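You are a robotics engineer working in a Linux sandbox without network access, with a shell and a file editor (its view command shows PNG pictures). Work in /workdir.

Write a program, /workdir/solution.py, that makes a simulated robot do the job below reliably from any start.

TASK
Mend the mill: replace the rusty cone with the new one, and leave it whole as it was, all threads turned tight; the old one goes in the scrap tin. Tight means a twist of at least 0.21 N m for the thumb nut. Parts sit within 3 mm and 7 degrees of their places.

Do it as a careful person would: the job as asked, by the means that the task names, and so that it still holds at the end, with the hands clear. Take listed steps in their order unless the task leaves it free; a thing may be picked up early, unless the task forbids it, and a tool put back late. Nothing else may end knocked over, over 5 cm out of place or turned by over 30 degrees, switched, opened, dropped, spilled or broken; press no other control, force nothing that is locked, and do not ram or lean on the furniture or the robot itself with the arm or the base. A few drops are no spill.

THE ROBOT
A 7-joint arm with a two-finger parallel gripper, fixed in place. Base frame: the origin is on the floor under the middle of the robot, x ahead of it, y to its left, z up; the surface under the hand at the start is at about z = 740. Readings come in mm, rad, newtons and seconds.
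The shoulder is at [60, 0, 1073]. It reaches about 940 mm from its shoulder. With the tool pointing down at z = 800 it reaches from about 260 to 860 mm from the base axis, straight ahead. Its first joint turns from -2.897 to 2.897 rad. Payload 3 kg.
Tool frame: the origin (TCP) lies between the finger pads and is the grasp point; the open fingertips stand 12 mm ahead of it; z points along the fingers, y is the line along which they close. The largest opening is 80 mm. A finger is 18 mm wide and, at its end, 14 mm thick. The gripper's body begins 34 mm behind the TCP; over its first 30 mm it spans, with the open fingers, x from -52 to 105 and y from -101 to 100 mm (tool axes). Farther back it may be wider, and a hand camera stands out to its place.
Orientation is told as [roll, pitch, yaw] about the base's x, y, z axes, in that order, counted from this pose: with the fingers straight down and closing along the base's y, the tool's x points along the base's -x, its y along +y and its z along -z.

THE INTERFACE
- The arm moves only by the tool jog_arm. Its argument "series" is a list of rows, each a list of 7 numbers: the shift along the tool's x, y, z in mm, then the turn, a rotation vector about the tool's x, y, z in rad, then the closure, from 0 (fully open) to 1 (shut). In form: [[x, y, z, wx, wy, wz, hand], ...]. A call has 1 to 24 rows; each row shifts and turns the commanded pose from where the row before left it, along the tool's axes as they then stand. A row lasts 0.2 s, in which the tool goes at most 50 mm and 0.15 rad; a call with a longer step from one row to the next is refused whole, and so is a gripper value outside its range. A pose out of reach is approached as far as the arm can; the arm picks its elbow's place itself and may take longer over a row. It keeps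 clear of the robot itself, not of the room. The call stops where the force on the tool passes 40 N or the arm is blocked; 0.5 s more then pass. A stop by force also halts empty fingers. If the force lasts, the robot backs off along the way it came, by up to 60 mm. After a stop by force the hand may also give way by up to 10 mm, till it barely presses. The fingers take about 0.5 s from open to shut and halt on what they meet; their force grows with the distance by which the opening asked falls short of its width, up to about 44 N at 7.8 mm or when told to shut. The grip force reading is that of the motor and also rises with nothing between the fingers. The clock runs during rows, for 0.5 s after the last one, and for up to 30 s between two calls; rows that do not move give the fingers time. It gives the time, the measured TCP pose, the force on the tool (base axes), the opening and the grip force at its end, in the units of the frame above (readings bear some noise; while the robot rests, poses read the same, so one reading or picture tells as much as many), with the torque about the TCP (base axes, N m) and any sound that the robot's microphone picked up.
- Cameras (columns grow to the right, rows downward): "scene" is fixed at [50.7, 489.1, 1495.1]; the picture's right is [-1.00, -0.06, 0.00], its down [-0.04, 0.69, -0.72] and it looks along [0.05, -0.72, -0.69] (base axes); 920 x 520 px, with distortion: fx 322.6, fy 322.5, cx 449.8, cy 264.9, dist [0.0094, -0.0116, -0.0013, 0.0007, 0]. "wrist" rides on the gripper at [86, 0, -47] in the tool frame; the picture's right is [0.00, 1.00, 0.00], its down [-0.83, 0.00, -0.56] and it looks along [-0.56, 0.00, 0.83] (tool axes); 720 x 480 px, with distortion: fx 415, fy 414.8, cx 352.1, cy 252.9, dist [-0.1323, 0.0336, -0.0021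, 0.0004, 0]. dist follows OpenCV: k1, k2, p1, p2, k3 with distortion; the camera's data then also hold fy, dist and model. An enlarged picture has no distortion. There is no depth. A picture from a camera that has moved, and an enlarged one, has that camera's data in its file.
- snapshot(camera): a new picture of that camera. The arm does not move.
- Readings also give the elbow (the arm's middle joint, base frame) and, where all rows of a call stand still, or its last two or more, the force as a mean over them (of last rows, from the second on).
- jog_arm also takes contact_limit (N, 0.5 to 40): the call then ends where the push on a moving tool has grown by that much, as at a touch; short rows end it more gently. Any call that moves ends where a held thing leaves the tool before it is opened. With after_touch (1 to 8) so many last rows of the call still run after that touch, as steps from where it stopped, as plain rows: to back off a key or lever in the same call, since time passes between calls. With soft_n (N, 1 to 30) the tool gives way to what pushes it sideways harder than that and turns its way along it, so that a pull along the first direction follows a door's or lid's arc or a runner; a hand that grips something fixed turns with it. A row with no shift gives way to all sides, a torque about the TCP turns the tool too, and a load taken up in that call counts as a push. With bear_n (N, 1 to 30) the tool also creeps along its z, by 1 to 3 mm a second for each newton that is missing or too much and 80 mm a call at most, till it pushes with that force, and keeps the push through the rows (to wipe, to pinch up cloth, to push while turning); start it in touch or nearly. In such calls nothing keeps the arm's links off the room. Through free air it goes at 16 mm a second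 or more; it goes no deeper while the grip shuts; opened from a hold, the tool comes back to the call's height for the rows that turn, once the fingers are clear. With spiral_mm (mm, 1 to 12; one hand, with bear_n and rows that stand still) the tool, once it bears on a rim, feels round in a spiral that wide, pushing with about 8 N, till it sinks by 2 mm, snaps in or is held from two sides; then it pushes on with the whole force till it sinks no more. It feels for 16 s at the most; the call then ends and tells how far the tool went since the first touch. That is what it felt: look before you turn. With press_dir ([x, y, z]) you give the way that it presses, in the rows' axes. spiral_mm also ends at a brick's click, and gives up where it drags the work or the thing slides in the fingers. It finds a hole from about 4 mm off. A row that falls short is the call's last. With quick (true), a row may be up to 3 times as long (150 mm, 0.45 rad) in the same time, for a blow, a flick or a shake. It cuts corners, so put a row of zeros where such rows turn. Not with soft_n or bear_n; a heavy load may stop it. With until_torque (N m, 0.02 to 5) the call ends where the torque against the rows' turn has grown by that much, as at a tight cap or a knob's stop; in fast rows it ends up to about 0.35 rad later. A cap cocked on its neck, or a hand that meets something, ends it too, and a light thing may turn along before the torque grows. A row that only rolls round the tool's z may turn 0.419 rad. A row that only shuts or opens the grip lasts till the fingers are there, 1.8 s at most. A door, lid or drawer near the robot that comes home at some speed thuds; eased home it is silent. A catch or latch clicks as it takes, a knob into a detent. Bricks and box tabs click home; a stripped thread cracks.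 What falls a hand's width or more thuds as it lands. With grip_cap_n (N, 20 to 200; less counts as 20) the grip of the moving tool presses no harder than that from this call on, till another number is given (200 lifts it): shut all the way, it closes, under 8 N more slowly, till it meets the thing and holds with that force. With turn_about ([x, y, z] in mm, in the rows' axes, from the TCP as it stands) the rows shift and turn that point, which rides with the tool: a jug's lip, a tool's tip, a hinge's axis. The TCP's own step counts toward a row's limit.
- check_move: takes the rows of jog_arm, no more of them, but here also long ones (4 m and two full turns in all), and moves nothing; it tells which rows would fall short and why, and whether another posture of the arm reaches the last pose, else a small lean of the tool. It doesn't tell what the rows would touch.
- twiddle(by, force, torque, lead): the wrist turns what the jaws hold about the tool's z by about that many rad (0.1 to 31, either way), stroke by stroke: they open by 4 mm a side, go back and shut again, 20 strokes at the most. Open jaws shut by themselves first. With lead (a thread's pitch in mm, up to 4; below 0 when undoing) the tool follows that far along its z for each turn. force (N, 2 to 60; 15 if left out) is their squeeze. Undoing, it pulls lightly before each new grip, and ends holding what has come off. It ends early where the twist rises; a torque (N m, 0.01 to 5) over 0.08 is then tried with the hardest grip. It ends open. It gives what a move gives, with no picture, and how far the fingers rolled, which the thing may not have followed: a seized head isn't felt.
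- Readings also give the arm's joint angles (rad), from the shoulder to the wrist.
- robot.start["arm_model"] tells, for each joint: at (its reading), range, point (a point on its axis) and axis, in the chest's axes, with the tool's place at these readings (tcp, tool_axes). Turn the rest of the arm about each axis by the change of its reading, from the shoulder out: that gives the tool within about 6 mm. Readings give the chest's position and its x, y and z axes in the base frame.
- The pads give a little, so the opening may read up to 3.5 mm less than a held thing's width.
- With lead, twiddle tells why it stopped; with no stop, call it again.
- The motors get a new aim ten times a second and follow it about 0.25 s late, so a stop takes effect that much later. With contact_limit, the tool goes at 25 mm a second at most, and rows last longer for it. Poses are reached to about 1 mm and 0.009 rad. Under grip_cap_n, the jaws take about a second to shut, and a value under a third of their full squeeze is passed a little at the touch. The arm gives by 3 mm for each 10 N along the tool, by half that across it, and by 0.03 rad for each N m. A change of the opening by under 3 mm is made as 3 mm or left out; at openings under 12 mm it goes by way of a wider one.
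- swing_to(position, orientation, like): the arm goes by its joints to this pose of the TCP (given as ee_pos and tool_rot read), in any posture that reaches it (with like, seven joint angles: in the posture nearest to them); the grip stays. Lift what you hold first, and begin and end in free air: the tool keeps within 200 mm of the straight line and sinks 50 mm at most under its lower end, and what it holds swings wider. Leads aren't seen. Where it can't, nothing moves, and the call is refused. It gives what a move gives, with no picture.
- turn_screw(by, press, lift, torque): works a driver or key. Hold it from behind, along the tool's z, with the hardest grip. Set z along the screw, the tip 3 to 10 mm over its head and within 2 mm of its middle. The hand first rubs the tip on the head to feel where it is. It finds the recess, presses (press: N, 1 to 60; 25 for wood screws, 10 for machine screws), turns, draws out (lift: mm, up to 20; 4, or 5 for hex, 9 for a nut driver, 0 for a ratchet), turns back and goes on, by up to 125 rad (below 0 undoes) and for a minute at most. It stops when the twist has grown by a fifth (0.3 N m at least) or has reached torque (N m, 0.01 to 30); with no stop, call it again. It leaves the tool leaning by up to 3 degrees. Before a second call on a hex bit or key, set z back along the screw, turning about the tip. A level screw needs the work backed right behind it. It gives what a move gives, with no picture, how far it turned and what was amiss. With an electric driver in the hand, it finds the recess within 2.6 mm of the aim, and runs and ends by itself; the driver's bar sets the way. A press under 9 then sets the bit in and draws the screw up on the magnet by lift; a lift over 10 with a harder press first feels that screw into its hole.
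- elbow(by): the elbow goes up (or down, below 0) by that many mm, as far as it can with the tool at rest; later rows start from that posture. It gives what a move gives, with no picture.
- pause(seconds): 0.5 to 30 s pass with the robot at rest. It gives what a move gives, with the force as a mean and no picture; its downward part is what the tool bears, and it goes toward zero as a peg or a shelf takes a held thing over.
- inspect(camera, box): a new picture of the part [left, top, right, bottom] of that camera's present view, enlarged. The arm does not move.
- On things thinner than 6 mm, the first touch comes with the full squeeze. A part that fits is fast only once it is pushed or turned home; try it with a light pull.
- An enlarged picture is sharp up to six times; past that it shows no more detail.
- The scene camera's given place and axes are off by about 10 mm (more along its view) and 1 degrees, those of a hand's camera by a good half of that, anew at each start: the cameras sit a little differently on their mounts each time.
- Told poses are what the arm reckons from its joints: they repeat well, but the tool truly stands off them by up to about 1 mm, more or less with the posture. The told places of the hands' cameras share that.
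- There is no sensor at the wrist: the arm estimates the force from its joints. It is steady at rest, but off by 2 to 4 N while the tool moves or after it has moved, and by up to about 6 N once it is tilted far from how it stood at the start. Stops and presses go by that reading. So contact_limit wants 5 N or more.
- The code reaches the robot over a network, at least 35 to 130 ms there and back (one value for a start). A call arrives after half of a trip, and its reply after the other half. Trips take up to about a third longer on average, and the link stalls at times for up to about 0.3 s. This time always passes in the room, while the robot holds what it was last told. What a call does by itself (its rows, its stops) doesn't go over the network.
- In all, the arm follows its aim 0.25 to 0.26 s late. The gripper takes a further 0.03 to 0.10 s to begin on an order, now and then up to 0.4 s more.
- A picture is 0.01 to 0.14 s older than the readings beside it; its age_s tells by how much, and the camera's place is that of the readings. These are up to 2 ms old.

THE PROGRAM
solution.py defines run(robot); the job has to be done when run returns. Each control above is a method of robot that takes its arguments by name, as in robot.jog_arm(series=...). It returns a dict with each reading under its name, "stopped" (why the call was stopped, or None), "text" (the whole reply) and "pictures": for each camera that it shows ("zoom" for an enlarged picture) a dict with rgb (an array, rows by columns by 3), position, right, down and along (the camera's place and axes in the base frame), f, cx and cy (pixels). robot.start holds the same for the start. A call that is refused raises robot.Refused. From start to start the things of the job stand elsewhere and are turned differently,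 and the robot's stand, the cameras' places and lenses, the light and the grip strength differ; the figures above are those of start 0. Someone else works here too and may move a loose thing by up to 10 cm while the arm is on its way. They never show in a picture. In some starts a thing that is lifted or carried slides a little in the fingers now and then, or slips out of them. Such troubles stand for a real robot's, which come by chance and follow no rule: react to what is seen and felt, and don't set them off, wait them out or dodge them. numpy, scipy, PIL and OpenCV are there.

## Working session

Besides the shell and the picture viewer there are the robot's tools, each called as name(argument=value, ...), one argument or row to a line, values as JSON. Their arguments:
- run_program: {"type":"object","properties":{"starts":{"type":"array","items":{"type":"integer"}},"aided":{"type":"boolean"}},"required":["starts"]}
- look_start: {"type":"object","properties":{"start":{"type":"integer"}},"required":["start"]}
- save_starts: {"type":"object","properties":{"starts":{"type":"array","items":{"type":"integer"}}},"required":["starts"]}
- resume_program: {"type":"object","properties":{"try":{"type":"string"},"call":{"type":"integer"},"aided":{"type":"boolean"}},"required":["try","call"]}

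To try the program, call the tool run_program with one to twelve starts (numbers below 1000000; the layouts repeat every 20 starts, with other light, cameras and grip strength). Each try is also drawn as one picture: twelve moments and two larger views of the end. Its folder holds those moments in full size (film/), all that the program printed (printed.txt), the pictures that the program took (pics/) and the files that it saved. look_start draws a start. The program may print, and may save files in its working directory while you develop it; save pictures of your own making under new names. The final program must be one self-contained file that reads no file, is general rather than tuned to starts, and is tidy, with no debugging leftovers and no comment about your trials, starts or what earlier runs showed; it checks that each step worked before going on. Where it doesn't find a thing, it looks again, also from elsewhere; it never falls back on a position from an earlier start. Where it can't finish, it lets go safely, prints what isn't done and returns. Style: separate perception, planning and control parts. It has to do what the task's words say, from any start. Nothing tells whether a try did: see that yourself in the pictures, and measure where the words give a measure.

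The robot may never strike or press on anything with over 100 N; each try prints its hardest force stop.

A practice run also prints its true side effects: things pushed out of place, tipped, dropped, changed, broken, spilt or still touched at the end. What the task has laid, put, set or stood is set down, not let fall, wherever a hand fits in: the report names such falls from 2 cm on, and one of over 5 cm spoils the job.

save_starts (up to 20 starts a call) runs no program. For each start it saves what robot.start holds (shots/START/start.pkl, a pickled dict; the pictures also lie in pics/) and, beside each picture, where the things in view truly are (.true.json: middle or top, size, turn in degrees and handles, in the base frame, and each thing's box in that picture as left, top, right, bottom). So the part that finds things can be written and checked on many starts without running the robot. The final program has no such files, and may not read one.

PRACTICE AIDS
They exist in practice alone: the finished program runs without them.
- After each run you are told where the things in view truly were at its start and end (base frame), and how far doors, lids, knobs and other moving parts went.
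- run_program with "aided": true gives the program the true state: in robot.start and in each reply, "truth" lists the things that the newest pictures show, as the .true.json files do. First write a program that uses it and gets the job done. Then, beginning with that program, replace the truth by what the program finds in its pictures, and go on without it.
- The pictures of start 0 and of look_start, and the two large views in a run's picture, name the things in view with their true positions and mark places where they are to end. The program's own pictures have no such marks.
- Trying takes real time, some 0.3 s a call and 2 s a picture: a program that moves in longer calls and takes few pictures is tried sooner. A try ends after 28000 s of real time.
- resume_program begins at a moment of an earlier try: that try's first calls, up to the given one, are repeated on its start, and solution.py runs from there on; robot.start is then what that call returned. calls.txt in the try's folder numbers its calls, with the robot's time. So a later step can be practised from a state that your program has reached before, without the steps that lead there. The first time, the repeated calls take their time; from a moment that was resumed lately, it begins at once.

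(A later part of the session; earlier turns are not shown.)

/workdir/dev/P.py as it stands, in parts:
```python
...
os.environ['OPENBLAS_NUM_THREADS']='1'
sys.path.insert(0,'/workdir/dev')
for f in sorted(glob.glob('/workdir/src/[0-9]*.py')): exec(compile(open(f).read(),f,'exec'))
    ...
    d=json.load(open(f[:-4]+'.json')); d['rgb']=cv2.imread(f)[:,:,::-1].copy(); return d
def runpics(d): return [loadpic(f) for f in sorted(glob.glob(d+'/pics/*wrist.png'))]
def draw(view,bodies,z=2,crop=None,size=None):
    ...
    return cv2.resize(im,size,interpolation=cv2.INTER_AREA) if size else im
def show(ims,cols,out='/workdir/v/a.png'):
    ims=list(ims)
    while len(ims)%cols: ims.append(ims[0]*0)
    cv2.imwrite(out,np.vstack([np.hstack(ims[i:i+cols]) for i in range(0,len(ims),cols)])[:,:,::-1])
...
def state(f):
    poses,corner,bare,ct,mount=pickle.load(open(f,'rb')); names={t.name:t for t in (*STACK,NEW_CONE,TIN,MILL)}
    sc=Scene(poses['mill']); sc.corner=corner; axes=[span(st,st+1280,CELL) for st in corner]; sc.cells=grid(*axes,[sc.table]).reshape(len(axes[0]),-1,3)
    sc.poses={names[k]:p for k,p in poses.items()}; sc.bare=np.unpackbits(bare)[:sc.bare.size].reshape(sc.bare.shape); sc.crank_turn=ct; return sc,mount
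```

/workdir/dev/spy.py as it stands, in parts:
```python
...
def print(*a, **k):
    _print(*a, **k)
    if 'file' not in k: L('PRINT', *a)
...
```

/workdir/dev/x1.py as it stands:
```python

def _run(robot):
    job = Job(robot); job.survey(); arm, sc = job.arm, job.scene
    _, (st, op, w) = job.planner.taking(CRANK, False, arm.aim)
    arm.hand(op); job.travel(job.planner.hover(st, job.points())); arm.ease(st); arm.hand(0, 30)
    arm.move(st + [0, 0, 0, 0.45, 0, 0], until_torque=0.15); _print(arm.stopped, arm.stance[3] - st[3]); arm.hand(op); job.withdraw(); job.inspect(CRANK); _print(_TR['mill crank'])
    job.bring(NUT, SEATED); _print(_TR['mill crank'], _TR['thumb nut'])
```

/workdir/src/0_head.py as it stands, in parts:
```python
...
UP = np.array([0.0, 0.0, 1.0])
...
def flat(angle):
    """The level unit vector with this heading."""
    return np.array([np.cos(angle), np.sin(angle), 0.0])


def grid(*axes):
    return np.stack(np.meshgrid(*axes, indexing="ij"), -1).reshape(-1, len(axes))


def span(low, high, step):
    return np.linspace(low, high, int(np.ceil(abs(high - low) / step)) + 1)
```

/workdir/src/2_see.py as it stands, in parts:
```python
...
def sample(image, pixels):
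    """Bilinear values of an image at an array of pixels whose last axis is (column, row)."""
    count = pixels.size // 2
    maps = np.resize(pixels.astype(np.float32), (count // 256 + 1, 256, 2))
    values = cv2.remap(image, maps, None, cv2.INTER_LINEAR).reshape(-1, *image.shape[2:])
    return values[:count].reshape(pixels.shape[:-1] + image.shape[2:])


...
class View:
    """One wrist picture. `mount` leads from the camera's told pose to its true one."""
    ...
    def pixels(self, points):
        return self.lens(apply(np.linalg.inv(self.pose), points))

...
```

```bash
cd /workdir; awk '$1>770 && $1<925' runs/027_start4/log.txt | cut -c1-230
```

```text
 772.4 #338      . jog_arm 19 {'contact_limit': 14.0} [660.1, 122.4, 950.7] [0.004, 0.738, -1.035] F [-0.2, -1.3, -1.8] w 33.2 g 0.1   
 774.0 #340      . jog_arm 4  [701.2, 52.0, 977.0] [-0.005, 0.729, -1.039] F [-0.6, -0.8, -1.2] w 33.2 g 0.1   
 774.0 #341   confirm mill True pic 58 [660.  124.7 740.4] sup 0.73 0.7 
 774.0 #341 == bring hopper with its lid seated
 774.0 #341 == take hopper with its lid seated
 776.9 #343      . jog_arm 8  [517.2, 100.9, 931.5] [-0.003, 0.729, -1.039] F [1.4, -2.6, 0.5] w 33.2 g 0.1   
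 778.3 #344      . jog_arm 4  [517.8, 100.4, 870.8] [-0.004, 0.732, -1.039] F [1.4, -1.0, -0.4] w 33.2 g 0.1   
 778.3 #345   confirm hopper with its lid True pic 59 [480.6 165.7 740.4] sup 0.61 on the table err [0.6 0.7 0.4] tilt 0/0 yaw -88.0/0
 781.7 #346      . jog_arm 2 {'grip_cap_n': 200.0} [517.8, 100.4, 871.0] [-0.004, 0.73, -1.039] F [1.6, -1.1, -0.4] w 77.0 g 0.1   
 783.3 #348      . jog_arm 4  [481.0, 162.8, 828.2] [-0.003, 0.733, -0.775] F [0.5, -1.7, 0.3] w 77.0 g 0.1   
 785.2 #349      . jog_arm 7 {'contact_limit': 9.0} [480.9, 162.1, 801.0] [-0.003, 0.733, -0.775] F [-1.1, -1.4, 0.8] w 77.0 g 0.0   
 786.6 #350      . jog_arm 4 {'contact_limit': 9.0} [482.5, 165.0, 793.9] [-0.003, 0.733, -0.775] F [0.6, -1.7, -0.8] w 77.0 g 0.0   
 788.0 #351      . jog_arm 2 {'grip_cap_n': 30.0} [482.5, 165.0, 793.9] [-0.003, 0.733, -0.775] F [0.5, -1.9, -0.8] w 58.4 g 29.5   
 788.0 #352   held hopper with its lid pic 60 moved [0.1 0.4 0.1] sup 0.69 err [0.4 0.6 0.4] tilt 0/0 yaw -88.0/0 | nominal err [0.2 0.3 0.4] 
 790.1 #353      . jog_arm 6 {'contact_limit': 14.0} [482.7, 165.0, 818.0] [-0.003, 0.735, -0.775] F [-0.2, -1.3, -1.6] w 58.4 g 29.1   
 790.1 #353 == seat
 792.4 #355      . jog_arm 7  [482.5, 164.1, 988.6] [0.002, 0.731, -0.775] F [0.1, -1.4, -1.8] w 58.4 g 29.2   
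 794.6 #356      . jog_arm 8  [661.2, 123.8, 998.7] [-0.003, 0.729, -0.764] F [-1.1, -1.6, -0.5] w 58.4 g 29.1   
 794.6 #357   held hopper with its lid pic 61 moved [-0.1 -0.3 -0.2] sup 0.77 err [0.1 0.  0.2] tilt 0/0 yaw -87.0/1 | nominal err [-0.  -0.   0.2] 
 794.6 #357   confirm mill True pic 61 [659.4 124.1 740.4] sup 0.81 0.8 
 796.4 #359      . jog_arm 2  [661.5, 123.3, 988.7] [-0.002, 0.728, -0.764] F [0.5, -1.8, -0.7] w 58.4 g 29.6   
 799.3 #360      . jog_arm 12 {'contact_limit': 9.0} [661.5, 123.5, 938.2] [-0.002, 0.729, -0.764] F [-1.0, -1.3, -0.2] w 58.4 g 28.5   
 800.7 #361      . jog_arm 4 {'contact_limit': 9.0} [660.3, 122.7, 931.3] [-0.009, 0.737, -0.778] F [-1.2, -2.3, 1.1] w 58.4 g 29.5   
 803.3 #362      . jog_arm 10 {'contact_limit': 6.0} [661.1, 122.9, 920.1] [-0.009, 0.737, -0.778] F [2.0, -0.2, 0.5] w 58.4 g 29.6   
 805.1 #363      . jog_arm 8 {'contact_limit': 8.0} [662.4, 121.5, 903.3] [-0.003, 0.731, -0.778] F [2.7, -1.8, 0.4] w 58.4 g 29.2 stopped in row 7: the force on the tool changed by as much as was asked; the commanded pose now lie
 805.1 #363   lower hopper with its lid 25.4
 805.1 #363 == work_in [659.3 124.2 875.7  -0.8   0.7  -0. ]
 808.6 #364      . jog_arm 3 {'bear_n': 8, 'spiral_mm': 5, 'press_dir': [-0.6676144758470572, 0.0022335181304207474, 0.7445038099541332]} [664.3, 120.0, 893.6] [-0.005, 0.743, -0.773] F [-0.3, -1.9, 0.9] w 58.4 g 29.0 stopped in r
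 810.0 #365      . jog_arm 15 {'contact_limit': 6.0} [664.3, 119.8, 893.6] [-0.005, 0.745, -0.773] F [-0.8, -2.3, 1.5] w 58.4 g 29.1 stopped in row 4: the force on the tool changed by as much as was asked; the commanded pose now l
 810.0 #365 PRINT Trying again: the hopper with its lid does not go down the shaft.
 810.0 #365 == recover
 812.0 #366      . pause 0 {'seconds': 1.5} [664.4, 119.8, 893.6] [-0.005, 0.745, -0.773] F [-1.1, -2.2, 1.1] w 58.4 g 29.3   
 816.9 #367      . jog_arm 21 {'contact_limit': 14.0} [664.8, 119.7, 987.8] [-0.005, 0.745, -0.773] F [0.4, -1.5, -1.0] w 58.4 g 28.7   
 816.9 #367 == set_down on the table
 820.0 #369      . jog_arm 8  [481.0, 163.3, 988.0] [-0.005, 0.733, -0.775] F [0.2, -2.4, 0.2] w 58.4 g 29.6   
 822.0 #370      . jog_arm 7  [480.9, 162.9, 817.7] [-0.005, 0.733, -0.775] F [0.4, -0.1, -0.9] w 58.4 g 28.4   
 822.0 #371   held hopper with its lid pic 62 moved [0.7 0.1 1.1] sup 0.35 err [-0.1  1.5 -0.2] tilt 0/0 yaw -88.0/1 | nominal err [0.6 0.2 0.2] 
 823.8 #372      . jog_arm 5 {'contact_limit': 8.0} [480.7, 162.7, 802.2] [-0.005, 0.733, -0.777] F [-1.3, -1.7, 0.6] w 58.4 g 29.3   
 826.2 #373      . jog_arm 13 {'contact_limit': 6.0} [481.1, 162.7, 793.8] [-0.005, 0.733, -0.777] F [-0.4, -2.1, 1.5] w 58.4 g 29.5 stopped in row 9: the force on the tool changed by as much as was asked; the commanded pose now l
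 826.2 #373   lower hopper with its lid -0.5
 827.4 #374      . jog_arm 2 {'grip_cap_n': 200.0} [481.1, 162.6, 793.8] [-0.005, 0.733, -0.777] F [-0.4, -2.1, 1.5] w 72.4 g 0.1   
 829.6 #375      . jog_arm 8 {'contact_limit': 14.0} [480.9, 162.9, 827.5] [-0.005, 0.733, -0.777] F [-0.3, -0.6, -0.1] w 72.4 g 0.0   
 831.2 #377      . jog_arm 4  [517.1, 101.0, 870.5] [0.004, 0.736, -1.029] F [0.1, -1.6, -1.0] w 72.4 g 0.0   
 831.2 #378   confirm hopper with its lid True pic 63 [479.8 163.9 740.4] sup 0.58 on the table err [ 0.8 -0.1  0.4] tilt 0/0 yaw -88.0/0
 831.2 #378 == take hopper with its lid seated
 834.4 #380      . jog_arm 2  [517.8, 100.1, 870.5] [0.003, 0.736, -1.037] F [0.4, -0.9, -1.7] w 72.4 g 0.1   
 834.4 #381   confirm hopper with its lid True pic 64 [479.8 164.1 740.4] sup 0.59 on the table err [0.8 0.1 0.4] tilt 0/0 yaw -88.0/0
 837.8 #382      . jog_arm 2 {'grip_cap_n': 200.0} [517.8, 100.1, 870.5] [0.003, 0.736, -1.037] F [0.2, -1.0, -1.6] w 77.3 g 0.0   
 839.4 #384      . jog_arm 4  [481.2, 163.2, 827.5] [0.009, 0.733, -0.766] F [-1.2, -1.3, -0.6] w 77.3 g 0.1   
 841.6 #385      . jog_arm 7 {'contact_limit': 9.0} [481.4, 163.0, 800.3] [0.009, 0.733, -0.768] F [1.3, -2.0, -0.8] w 77.3 g 0.2   
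 843.0 #386      . jog_arm 4 {'contact_limit': 9.0} [481.2, 162.7, 794.2] [-0.007, 0.735, -0.779] F [0.8, -0.5, -0.4] w 77.3 g 0.1   
 844.6 #387      . jog_arm 2 {'grip_cap_n': 30.0} [481.3, 162.8, 794.2] [-0.007, 0.735, -0.786] F [0.0, -1.1, 0.8] w 58.4 g 29.7   
 844.6 #388   held hopper with its lid pic 65 moved [0.7 0.6 1. ] sup 0.34 err [-0.5  1.4  0.1] tilt 0/0 yaw -88.0/-0 | nominal err [-0.1  0.2  0.4] 
 846.6 #389      . jog_arm 6 {'contact_limit': 14.0} [481.3, 162.8, 818.7] [-0.007, 0.735, -0.786] F [2.1, -2.5, -2.1] w 58.4 g 29.4   
 846.6 #389 == seat
 848.9 #391      . jog_arm 7  [481.7, 162.9, 989.3] [-0.007, 0.735, -0.786] F [1.3, -1.2, -0.4] w 58.4 g 29.4   
 851.1 #392      . jog_arm 8  [661.1, 122.8, 998.7] [-0.012, 0.733, -0.775] F [-0.1, -0.7, -1.0] w 58.4 g 29.5   
 851.1 #393   held hopper with its lid pic 66 moved [0.1 0.4 0.1] sup 0.39 err [-0.7  1.7 -0.5] tilt 0/0 yaw -87.0/1 | nominal err [-0.4  0.1 -0.1] 
 851.1 #393   confirm mill True pic 66 [659.6 121.7 740.4] sup 0.78 0.7 
 853.0 #395      . jog_arm 2  [661.6, 120.3, 988.8] [-0.012, 0.733, -0.775] F [1.2, -0.9, -1.2] w 58.4 g 29.4   
 856.0 #396      . jog_arm 12 {'contact_limit': 9.0} [661.2, 120.1, 938.3] [-0.012, 0.733, -0.775] F [-1.0, -1.0, -0.4] w 58.4 g 29.2   
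 857.3 #397      . jog_arm 4 {'contact_limit': 9.0} [661.5, 120.5, 930.9] [-0.005, 0.736, -0.775] F [-0.8, -1.9, 0.4] w 58.4 g 29.8   
 859.9 #398      . jog_arm 10 {'contact_limit': 6.0} [660.9, 120.9, 920.4] [-0.007, 0.739, -0.777] F [0.5, -1.3, -0.4] w 58.4 g 29.3   
 862.1 #399      . jog_arm 8 {'contact_limit': 8.0} [660.9, 120.7, 887.6] [-0.002, 0.74, -0.773] F [0.1, -0.5, 0.4] w 58.4 g 29.4   thud
 864.7 #400      . jog_arm 13 {'contact_limit': 6.0} [661.1, 121.1, 878.4] [-0.002, 0.74, -0.773] F [0.2, 0.9, 0.5] w 58.4 g 29.2 stopped in row 10: the force on the tool changed by as much as was asked; the commanded pose now lie
 864.7 #400   lower hopper with its lid 0.2
 865.7 #401      . jog_arm 2 {'grip_cap_n': 200.0} [660.9, 120.0, 878.4] [-0.002, 0.738, -0.771] F [-0.2, -1.4, -1.1] w 72.4 g 0.1   
 867.9 #402      . jog_arm 8 {'contact_limit': 14.0} [661.0, 120.0, 911.7] [-0.002, 0.74, -0.773] F [1.6, -1.1, -0.9] w 72.4 g 0.1   
 869.8 #404      . jog_arm 5  [680.8, 99.7, 1014.7] [-0.002, 0.365, -0.77] F [-0.6, -1.8, 0.1] w 72.4 g 0.0   
 869.8 #405   confirm mill True pic 67 [659.5 122.7 740.4] sup 0.58 0.7 
 869.8 #405 == bring crank seated
 869.8 #405 == take crank seated
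 874.2 #407      . jog_arm 15  [491.1, 428.5, 874.8] [-0.004, -0.003, -0.578] F [-0.4, -1.2, -0.3] w 72.4 g 0.0   
 874.2 #408   confirm crank True pic 68 [474.9 446.9 740.4] sup 0.70 on the table err [0.  0.2 0.4] tilt 0/0 yaw -44.0/-44
 881.0 #409      . jog_arm 2 {'grip_cap_n': 200.0} [491.2, 428.4, 874.8] [-0.003, -0.004, -0.579] F [-0.5, -1.3, -0.2] w 42.3 g 0.1   
 882.8 #411      . jog_arm 5  [475.2, 446.0, 778.1] [-0.004, -0.003, -0.578] F [-1.3, -1.6, -0.4] w 42.3 g 0.1   
 884.4 #412      . jog_arm 5 {'contact_limit': 9.0} [474.6, 445.4, 759.5] [-0.003, -0.004, -0.58] F [-0.7, -0.1, -0.3] w 42.3 g 0.1   
 885.6 #413      . jog_arm 3 {'contact_limit': 9.0} [474.8, 447.7, 754.7] [0.005, 0.0, -0.569] F [-0.1, -1.0, -1.6] w 42.3 g 0.1   
 887.6 #414      . jog_arm 2 {'grip_cap_n': 30.0} [474.9, 447.6, 754.7] [0.005, 0.0, -0.569] F [0.2, -1.2, -1.6] w 22.8 g 29.7   
 887.6 #415   held crank pic 69 moved [-0.2  0.5 -0.5] sup 0.52 err [0.9 0.9 0.8] tilt 0/0 yaw -45.0/-44 | nominal err [0.5 0.6 0.4] 
 889.7 #416      . jog_arm 6 {'contact_limit': 14.0} [475.7, 446.6, 780.0] [0.005, 0.0, -0.569] F [-0.4, 0.8, -1.9] w 22.8 g 29.9   
 889.7 #416 == seat
 892.0 #418      . jog_arm 7  [475.4, 446.8, 950.5] [-0.002, 0.005, -0.569] F [0.1, -2.1, -0.4] w 22.8 g 29.9   
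 895.4 #419      . jog_arm 14  [661.0, 123.5, 960.1] [0.005, 0.002, -1.349] F [0.2, -0.5, -1.1] w 22.8 g 30.0   
 895.4 #420   held crank pic 70 moved [-0.  -0.1 -0. ] sup 0.49 err [ 1.1 -0.1  1.2] tilt 0/0 yaw -90.0/-89 | nominal err [ 0.6 -0.   0.7] 
 895.4 #420   confirm mill True pic 70 [660.1 124.7 740.4] sup 0.69 0.6 
 897.4 #422      . jog_arm 2  [661.7, 126.1, 949.7] [0.005, 0.003, -1.347] F [-0.2, -1.0, -1.5] w 22.8 g 30.0   
 898.8 #423      . jog_arm 4 {'contact_limit': 9.0} [659.7, 124.7, 942.0] [0.0, -0.005, -1.356] F [0.2, -0.8, -0.1] w 22.8 g 30.1   
 901.3 #424      . jog_arm 10 {'contact_limit': 6.0} [659.7, 125.6, 931.3] [0.002, -0.003, -1.356] F [-0.5, 1.6, -0.9] w 22.8 g 29.3   
 902.6 #425      . jog_arm 3 {'contact_limit': 8.0} [659.7, 125.4, 923.8] [0.0, -0.005, -1.356] F [-1.5, -0.5, -1.3] w 22.8 g 29.2 stopped in row 3: the force on the tool changed by as much as was asked; the commanded pose now lie
 902.6 #425   lower crank 11.1
 902.6 #425 == work_in [660.  125.2 909.7  -1.4  -0.    0. ]
 912.7 #426      . jog_arm 3 {'bear_n': 8, 'spiral_mm': 5, 'press_dir': [0.004999979166692831, -4.336808689942018e-19, 0.9999875000260418]} [659.0, 126.3, 892.7] [0.005, -0.011, -1.353] F [-0.6, -0.3, 0.2] w 22.8 g 30.6 stopped in
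 913.8 #427      . jog_arm 2 {'grip_cap_n': 200.0} [659.0, 126.4, 892.7] [0.005, -0.011, -1.353] F [-1.2, 0.2, 0.5] w 36.8 g 0.1   
 916.9 #428      . jog_arm 12 {'contact_limit': 14.0} [658.5, 125.9, 947.6] [0.005, -0.011, -1.353] F [0.4, -0.7, 0.2] w 36.8 g 0.0   
 918.7 #430      . jog_arm 5  [653.2, 120.7, 1049.9] [0.002, 0.002, -1.353] F [-0.7, -1.5, 0.2] w 36.8 g 0.1   
 918.7 #431   confirm mill True pic 71 [660.2 124.8 740.4] sup 0.74 0.7 
 918.7 #431   confirm crank False pic 71 [659.2 125.7 878.4] sup 0.32 seated err [ 1.5  0.9 -1.3] tilt 6/1 yaw -92.0/-89
 918.7 #431 == find crank
 922.3 #433      . jog_arm 7  [667.3, -21.3, 1019.6] [0.004, 0.733, -1.501] F [0.2, -1.1, -2.0] w 36.8 g 0.2   
```

View /workdir/runs/027_start4/film.png

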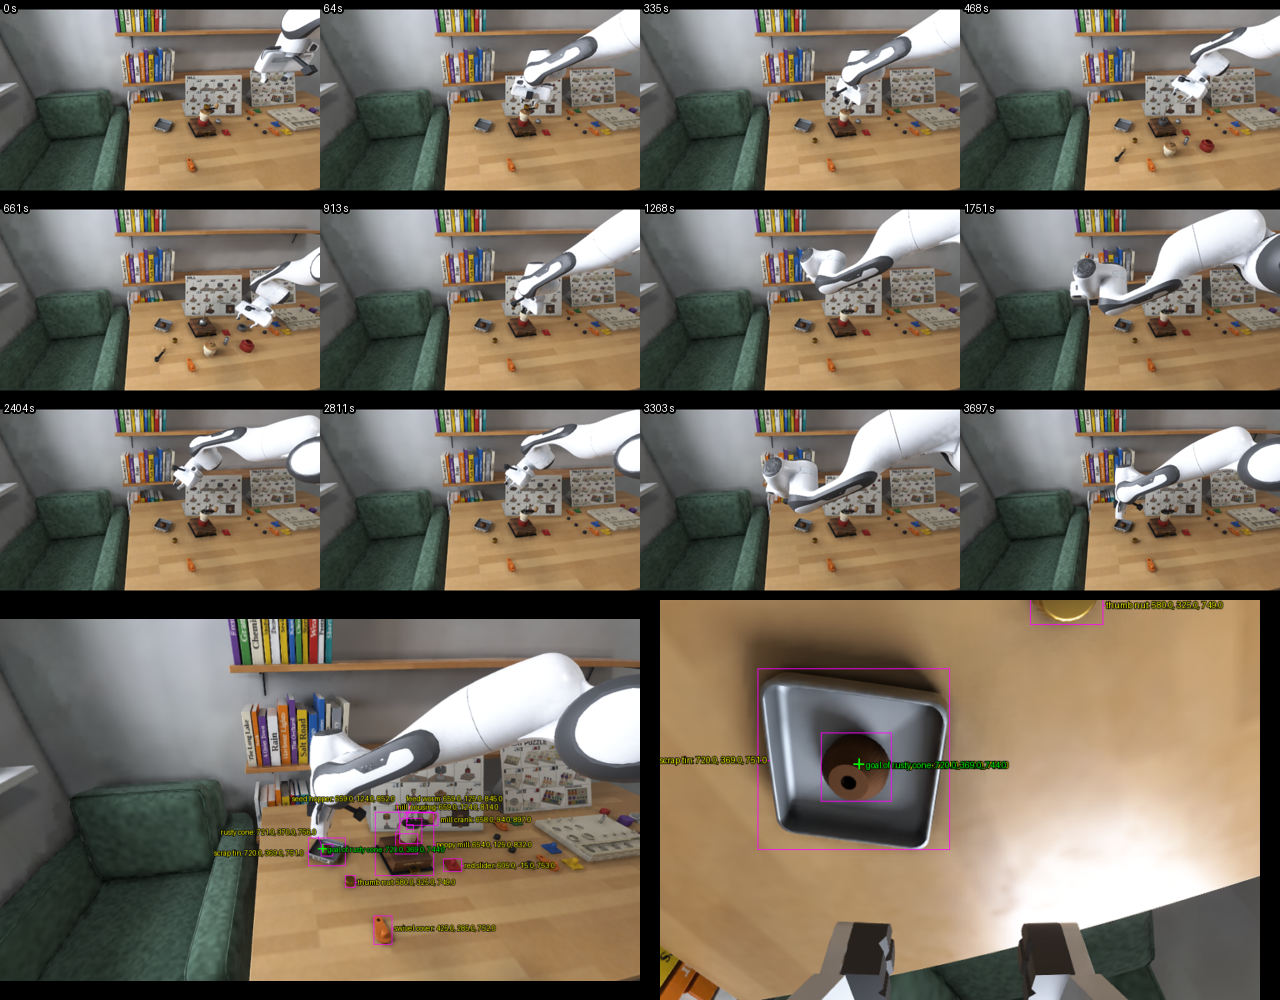

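```bash
cd /workdir; ls runs/027_start4/pics | grep wrist.png | sed -n '58,62p'; cat > dev/pv.py <<'EOF'
import sys,glob,cv2,numpy as np
# pv.py RUN n n n : tile wrist pictures (numbers as in log 'pic n')
d=glob.glob('/workdir/runs/'+sys.argv[1]+'*')[0]; fs=sorted(glob.glob(d+'/pics/*wrist.png'))
off=1 if fs and fs[0].split('/')[-1].startswith('000') else 0
ims=[]
for a in sys.argv[2:]:
    im=cv2.imread(fs[int(a)-1+off]); cv2.putText(im,a,(5,25),0,0.9,(0,255,0),2); ims.append(cv2.resize(im,(540,360),interpolation=cv2.INTER_AREA) if len(sys.argv)>6 else im)
c=3 if len(ims)>4 else 2
while len(ims)%c: ims.append(ims[0]*0)
cv2.imwrite('/workdir/v/a.png',np.vstack([np.hstack(ims[i:i+c]) for i in range(0,len(ims),c)]))
EOF
python3 dev/pv.py 027_start4 58 61 62 63 66 67
```

```text
1138_wrist.png
1141_wrist.png
1144_wrist.png
1147_wrist.png
1152_wrist.png
```

View /workdir/v/a.png

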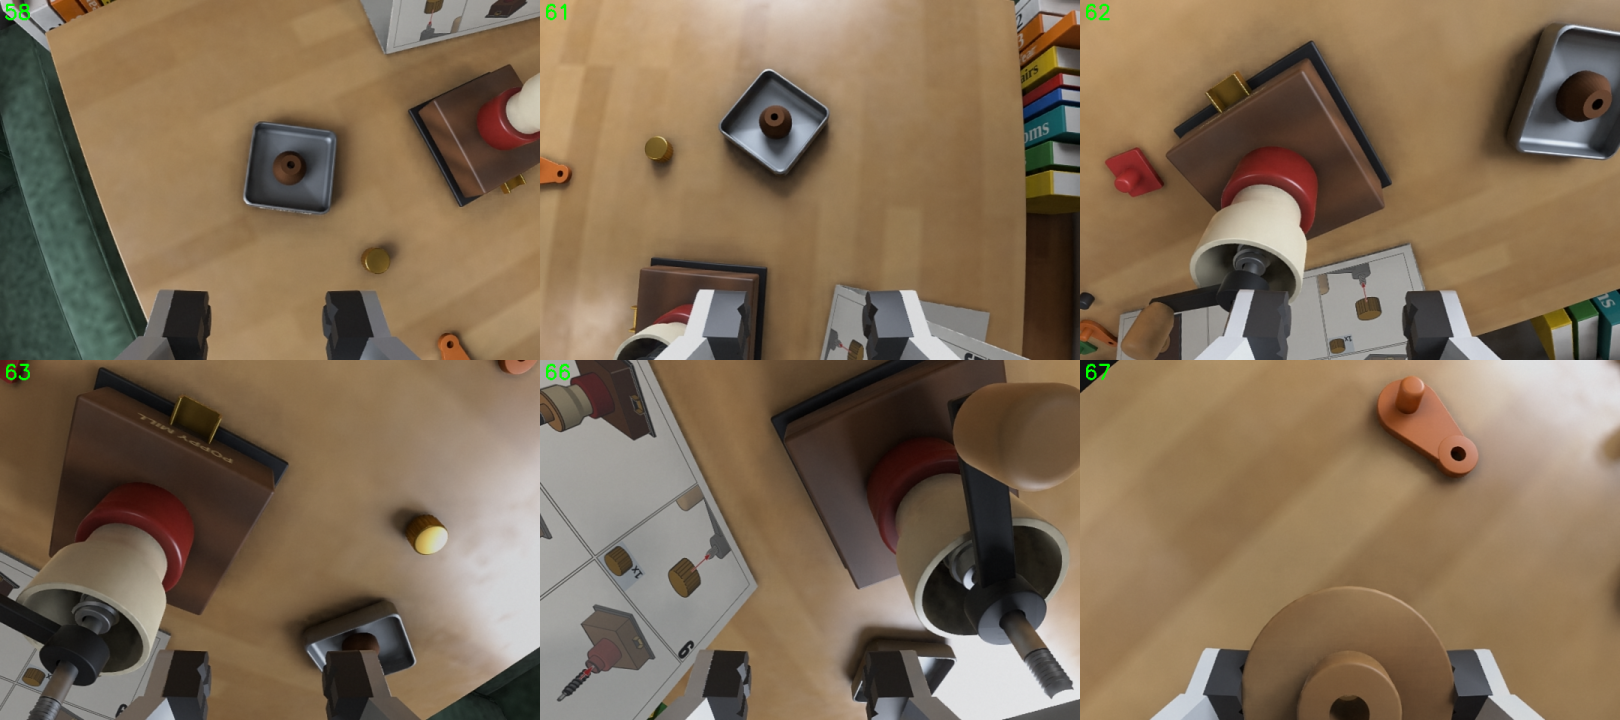

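```bash
cd /workdir; sed -i "s#fs=sorted(glob.glob(d+'/pics/\*wrist.png'))#fs=sorted(glob.glob(d+'/pics/*wrist.png'),key=lambda f:int(f.split('/')[-1].split('_')[0]))#" dev/pv.py; sed -i "s#for f in sorted(glob.glob(d+'/pics/\*wrist.png'))\]#for f in sorted(glob.glob(d+'/pics/*wrist.png'),key=lambda f:int(f.split('/')[-1].split('_')[0]))]#" dev/P.py; ls runs/027_start4/pics | sort -n | head -4; python3 dev/pv.py 027_start4 58 61 62 63 66 67
```

```text
000_scene.json
000_scene.png
000_wrist.json
000_wrist.png
```

View /workdir/v/a.png

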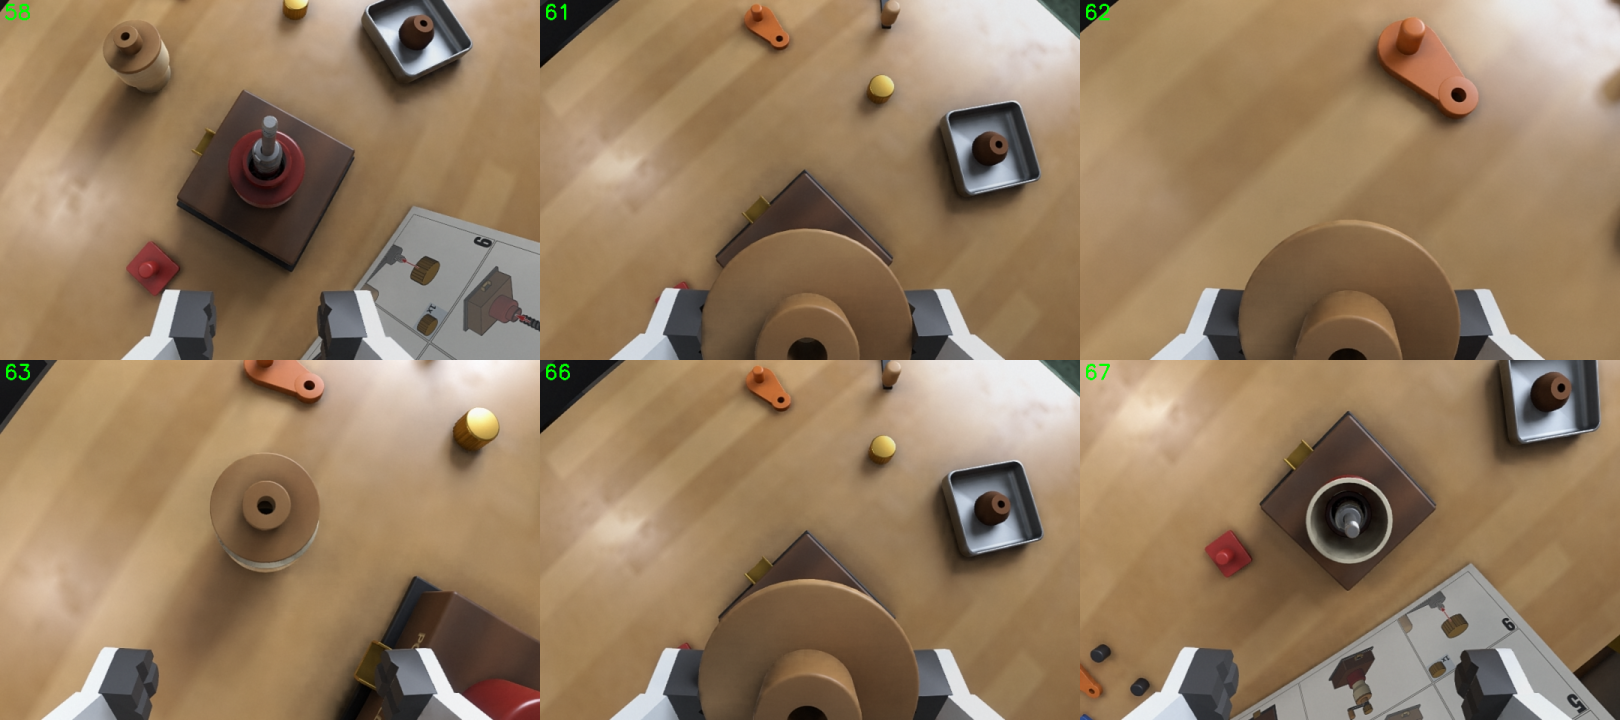

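```bash
cd /workdir; grep -v '     \. ' runs/027_start5/log.txt | awk '$1>355 && $1<450' | cut -c1-200; python3 dev/pv.py 027_start5 24 25 26 35; cp v/a.png v/b.png; python3 dev/pv.py 027_start8 68 69
```

```text
 364.2 #111   held feed worm pic 23 moved [0.6 0.4 1. ] sup 0.47 err [ 0.1  1.5 -1. ] tilt 0/0 yaw -93.0/-0 | nominal err [-0.3  0.3 -0.6] 
 370.8 #113 == set_down on the table
 375.3 #116 PRINT Trying again: the arm was stopped in row 5: the held thing left the tool; the commanded pose is now the measured one.
 375.3 #116 == recover
 379.7 #119 == take feed worm on the table
 379.7 #119 == find feed worm
 390.9 #126   confirm feed worm True pic 25 [533.5 256.5 749.9] sup 0.35 on the table err [-0.2  0.6 -0.1] tilt 90/90 yaw -134.0/-134
 394.5 #129   confirm feed worm False pic 26 [548.3 296.8 749.9] sup -0.05 on the table err [16.7  0.6 -0.1] tilt 90/90 yaw -134.0/-40
 404.4 #135   confirm feed worm True pic 28 [637.3 252.5 797.9] sup 0.32 on the box err [ 97.7 -12.6  47.9] tilt 90/90 yaw -134.0/-111
 410.0 #138   confirm feed worm True pic 29 [599.8 247.1 749.9] sup 0.46 on the box err [85.7 -0.4 -0.1] tilt 90/90 yaw -134.0/-180
 413.8 #141   confirm feed worm True pic 30 [645.2 278.3 797.9] sup 0.49 on the box err [103.7   3.3  47.9] tilt 90/90 yaw -134.0/-90
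 418.4 #144   confirm feed worm True pic 31 [599.4 246.6 749.9] sup 0.35 on the box err [85.3 -0.9 -0.1] tilt 90/90 yaw -134.0/-180
 423.2 #147   confirm feed worm False pic 32 [599.4 246.6 749.9] sup 0.19 on the box err [85.3 -0.9 -0.1] tilt 90/90 yaw -134.0/-180
 423.2 #147 == find feed worm
 436.5 #154   confirm feed worm True pic 34 [533.7 256.5 749.9] sup 0.33 on the table err [-0.1  0.6 -0.1] tilt 90/90 yaw -134.0/-134
 436.5 #154 PRINT Trying again: the feed worm was never where it had been seen.
 436.5 #154 == recover
 440.7 #156 == take feed worm on the table
 445.9 #159   confirm feed worm False pic 35 [533.7 256.5 749.9] sup 0.15 on the table err [-0.1  0.6 -0.1] tilt 90/90 yaw -134.0/-134
 445.9 #159 == find feed worm
```

View /workdir/v/b.png

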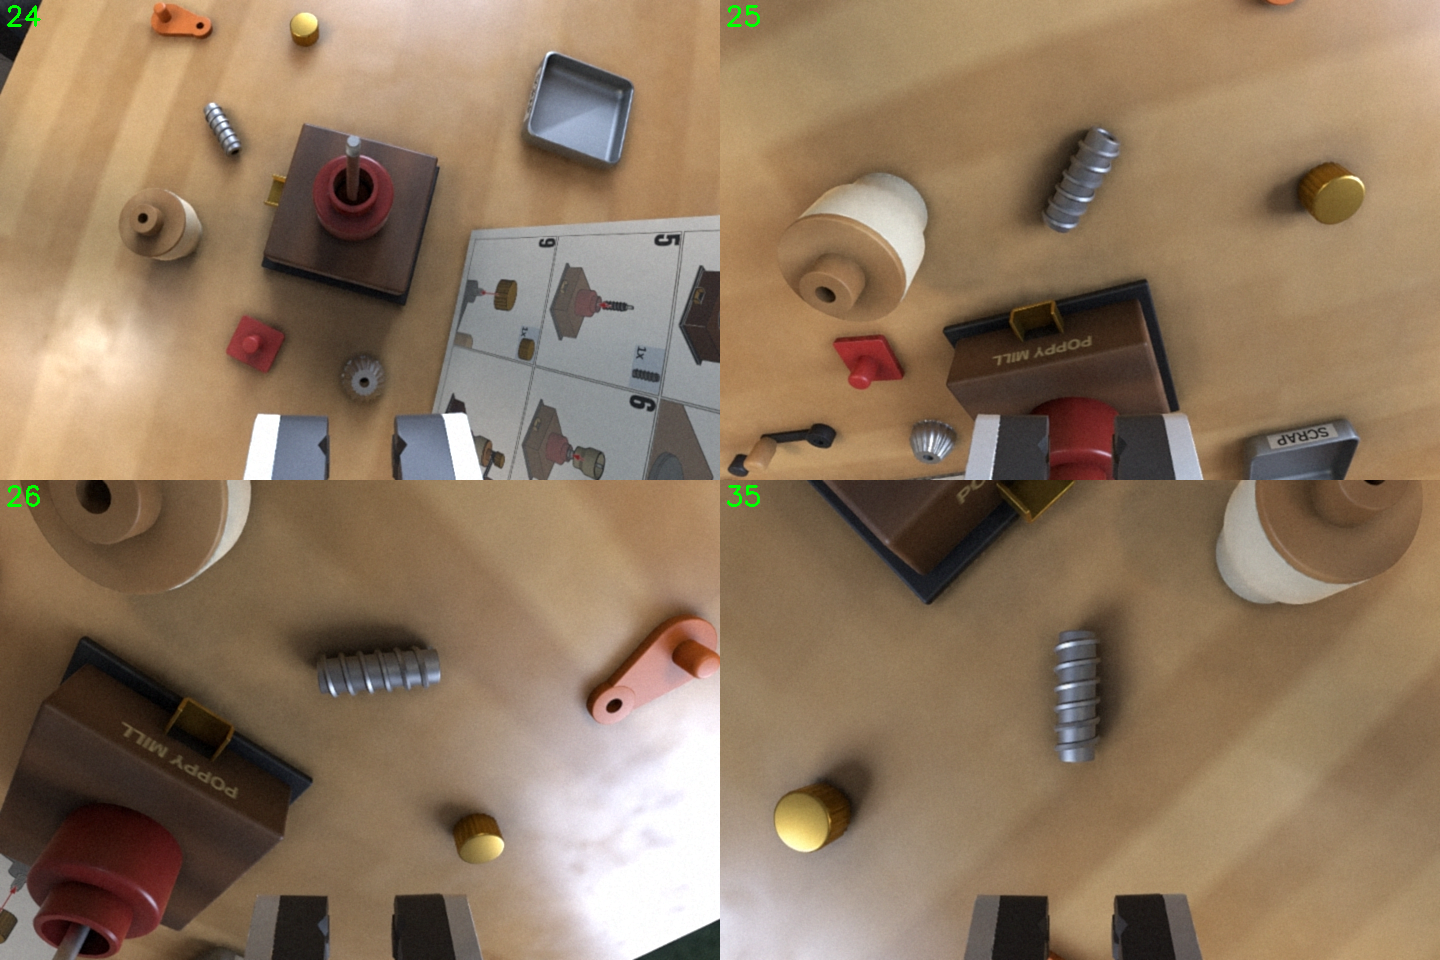

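View /workdir/v/a.png

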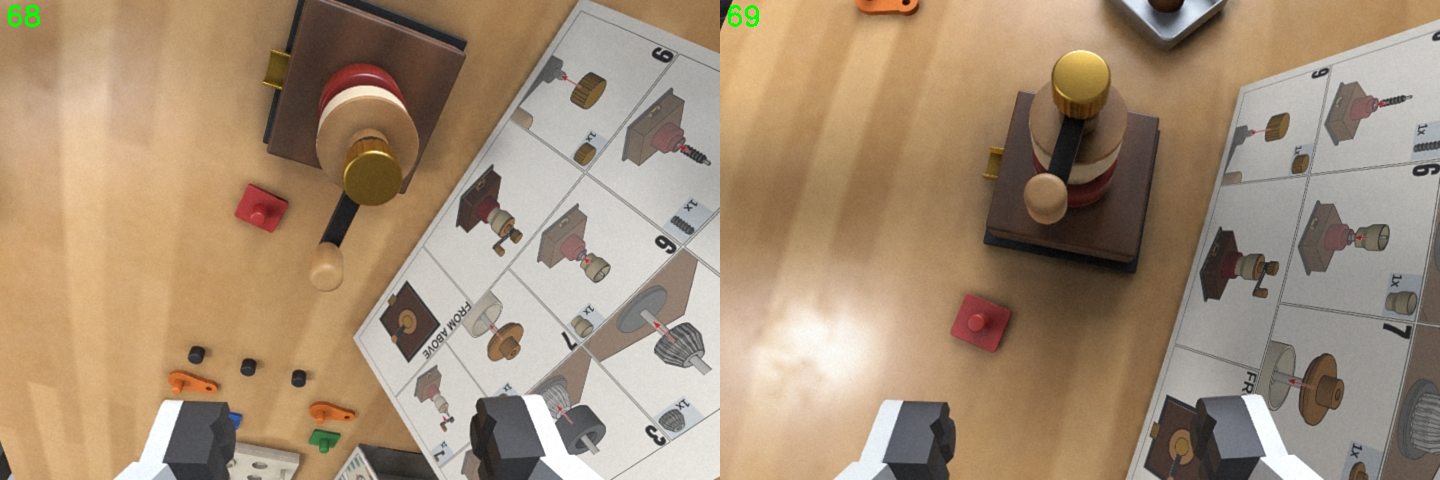

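```bash
cd /workdir; cat > /tmp/w.py <<'EOF'
import sys; sys.path.insert(0,'/workdir/dev')
from P import *
pics=runpics('/workdir/runs/027_start5'); sc,mount=state(sorted(glob.glob('/workdir/runs/027_start5/state*.pkl'))[0])
ims=[]
for n in (26,35,25,34):
    v=View(pics[n],mount); c=np.array([513.7,275.6,750.]) 
    d=flat(np.radians(-134-90)); e=np.cross(UP,d)
    g=grid(span(-16,16,0.1),span(-36,36,0.1)); P=c+g[:,1:]*d+g[:,:1]*e
    im=sample(v.rgb,v.pixels(P)).reshape(321,721,3).copy()
    for x in range(-35,36,5): cv2.line(im,(360+10*x,0),(360+10*x,12 if x%10 else 22),(0,255,0),1)
    ims.append(im)
show(ims,2)
EOF
python3 /tmp/w.py; python3 - <<'EOF'
import json,glob
f=sorted(glob.glob('/workdir/runs/027_start5/pics/*true*'))[:2]; print(f)
EOF
grep -n "truth" dev/x1.py dev/lib0.py | head -5; cat shots/0/*wrist*.true.json 2>/dev/null | head -c 700; ls shots/0
```

```text
[]
pics
start.pkl
```

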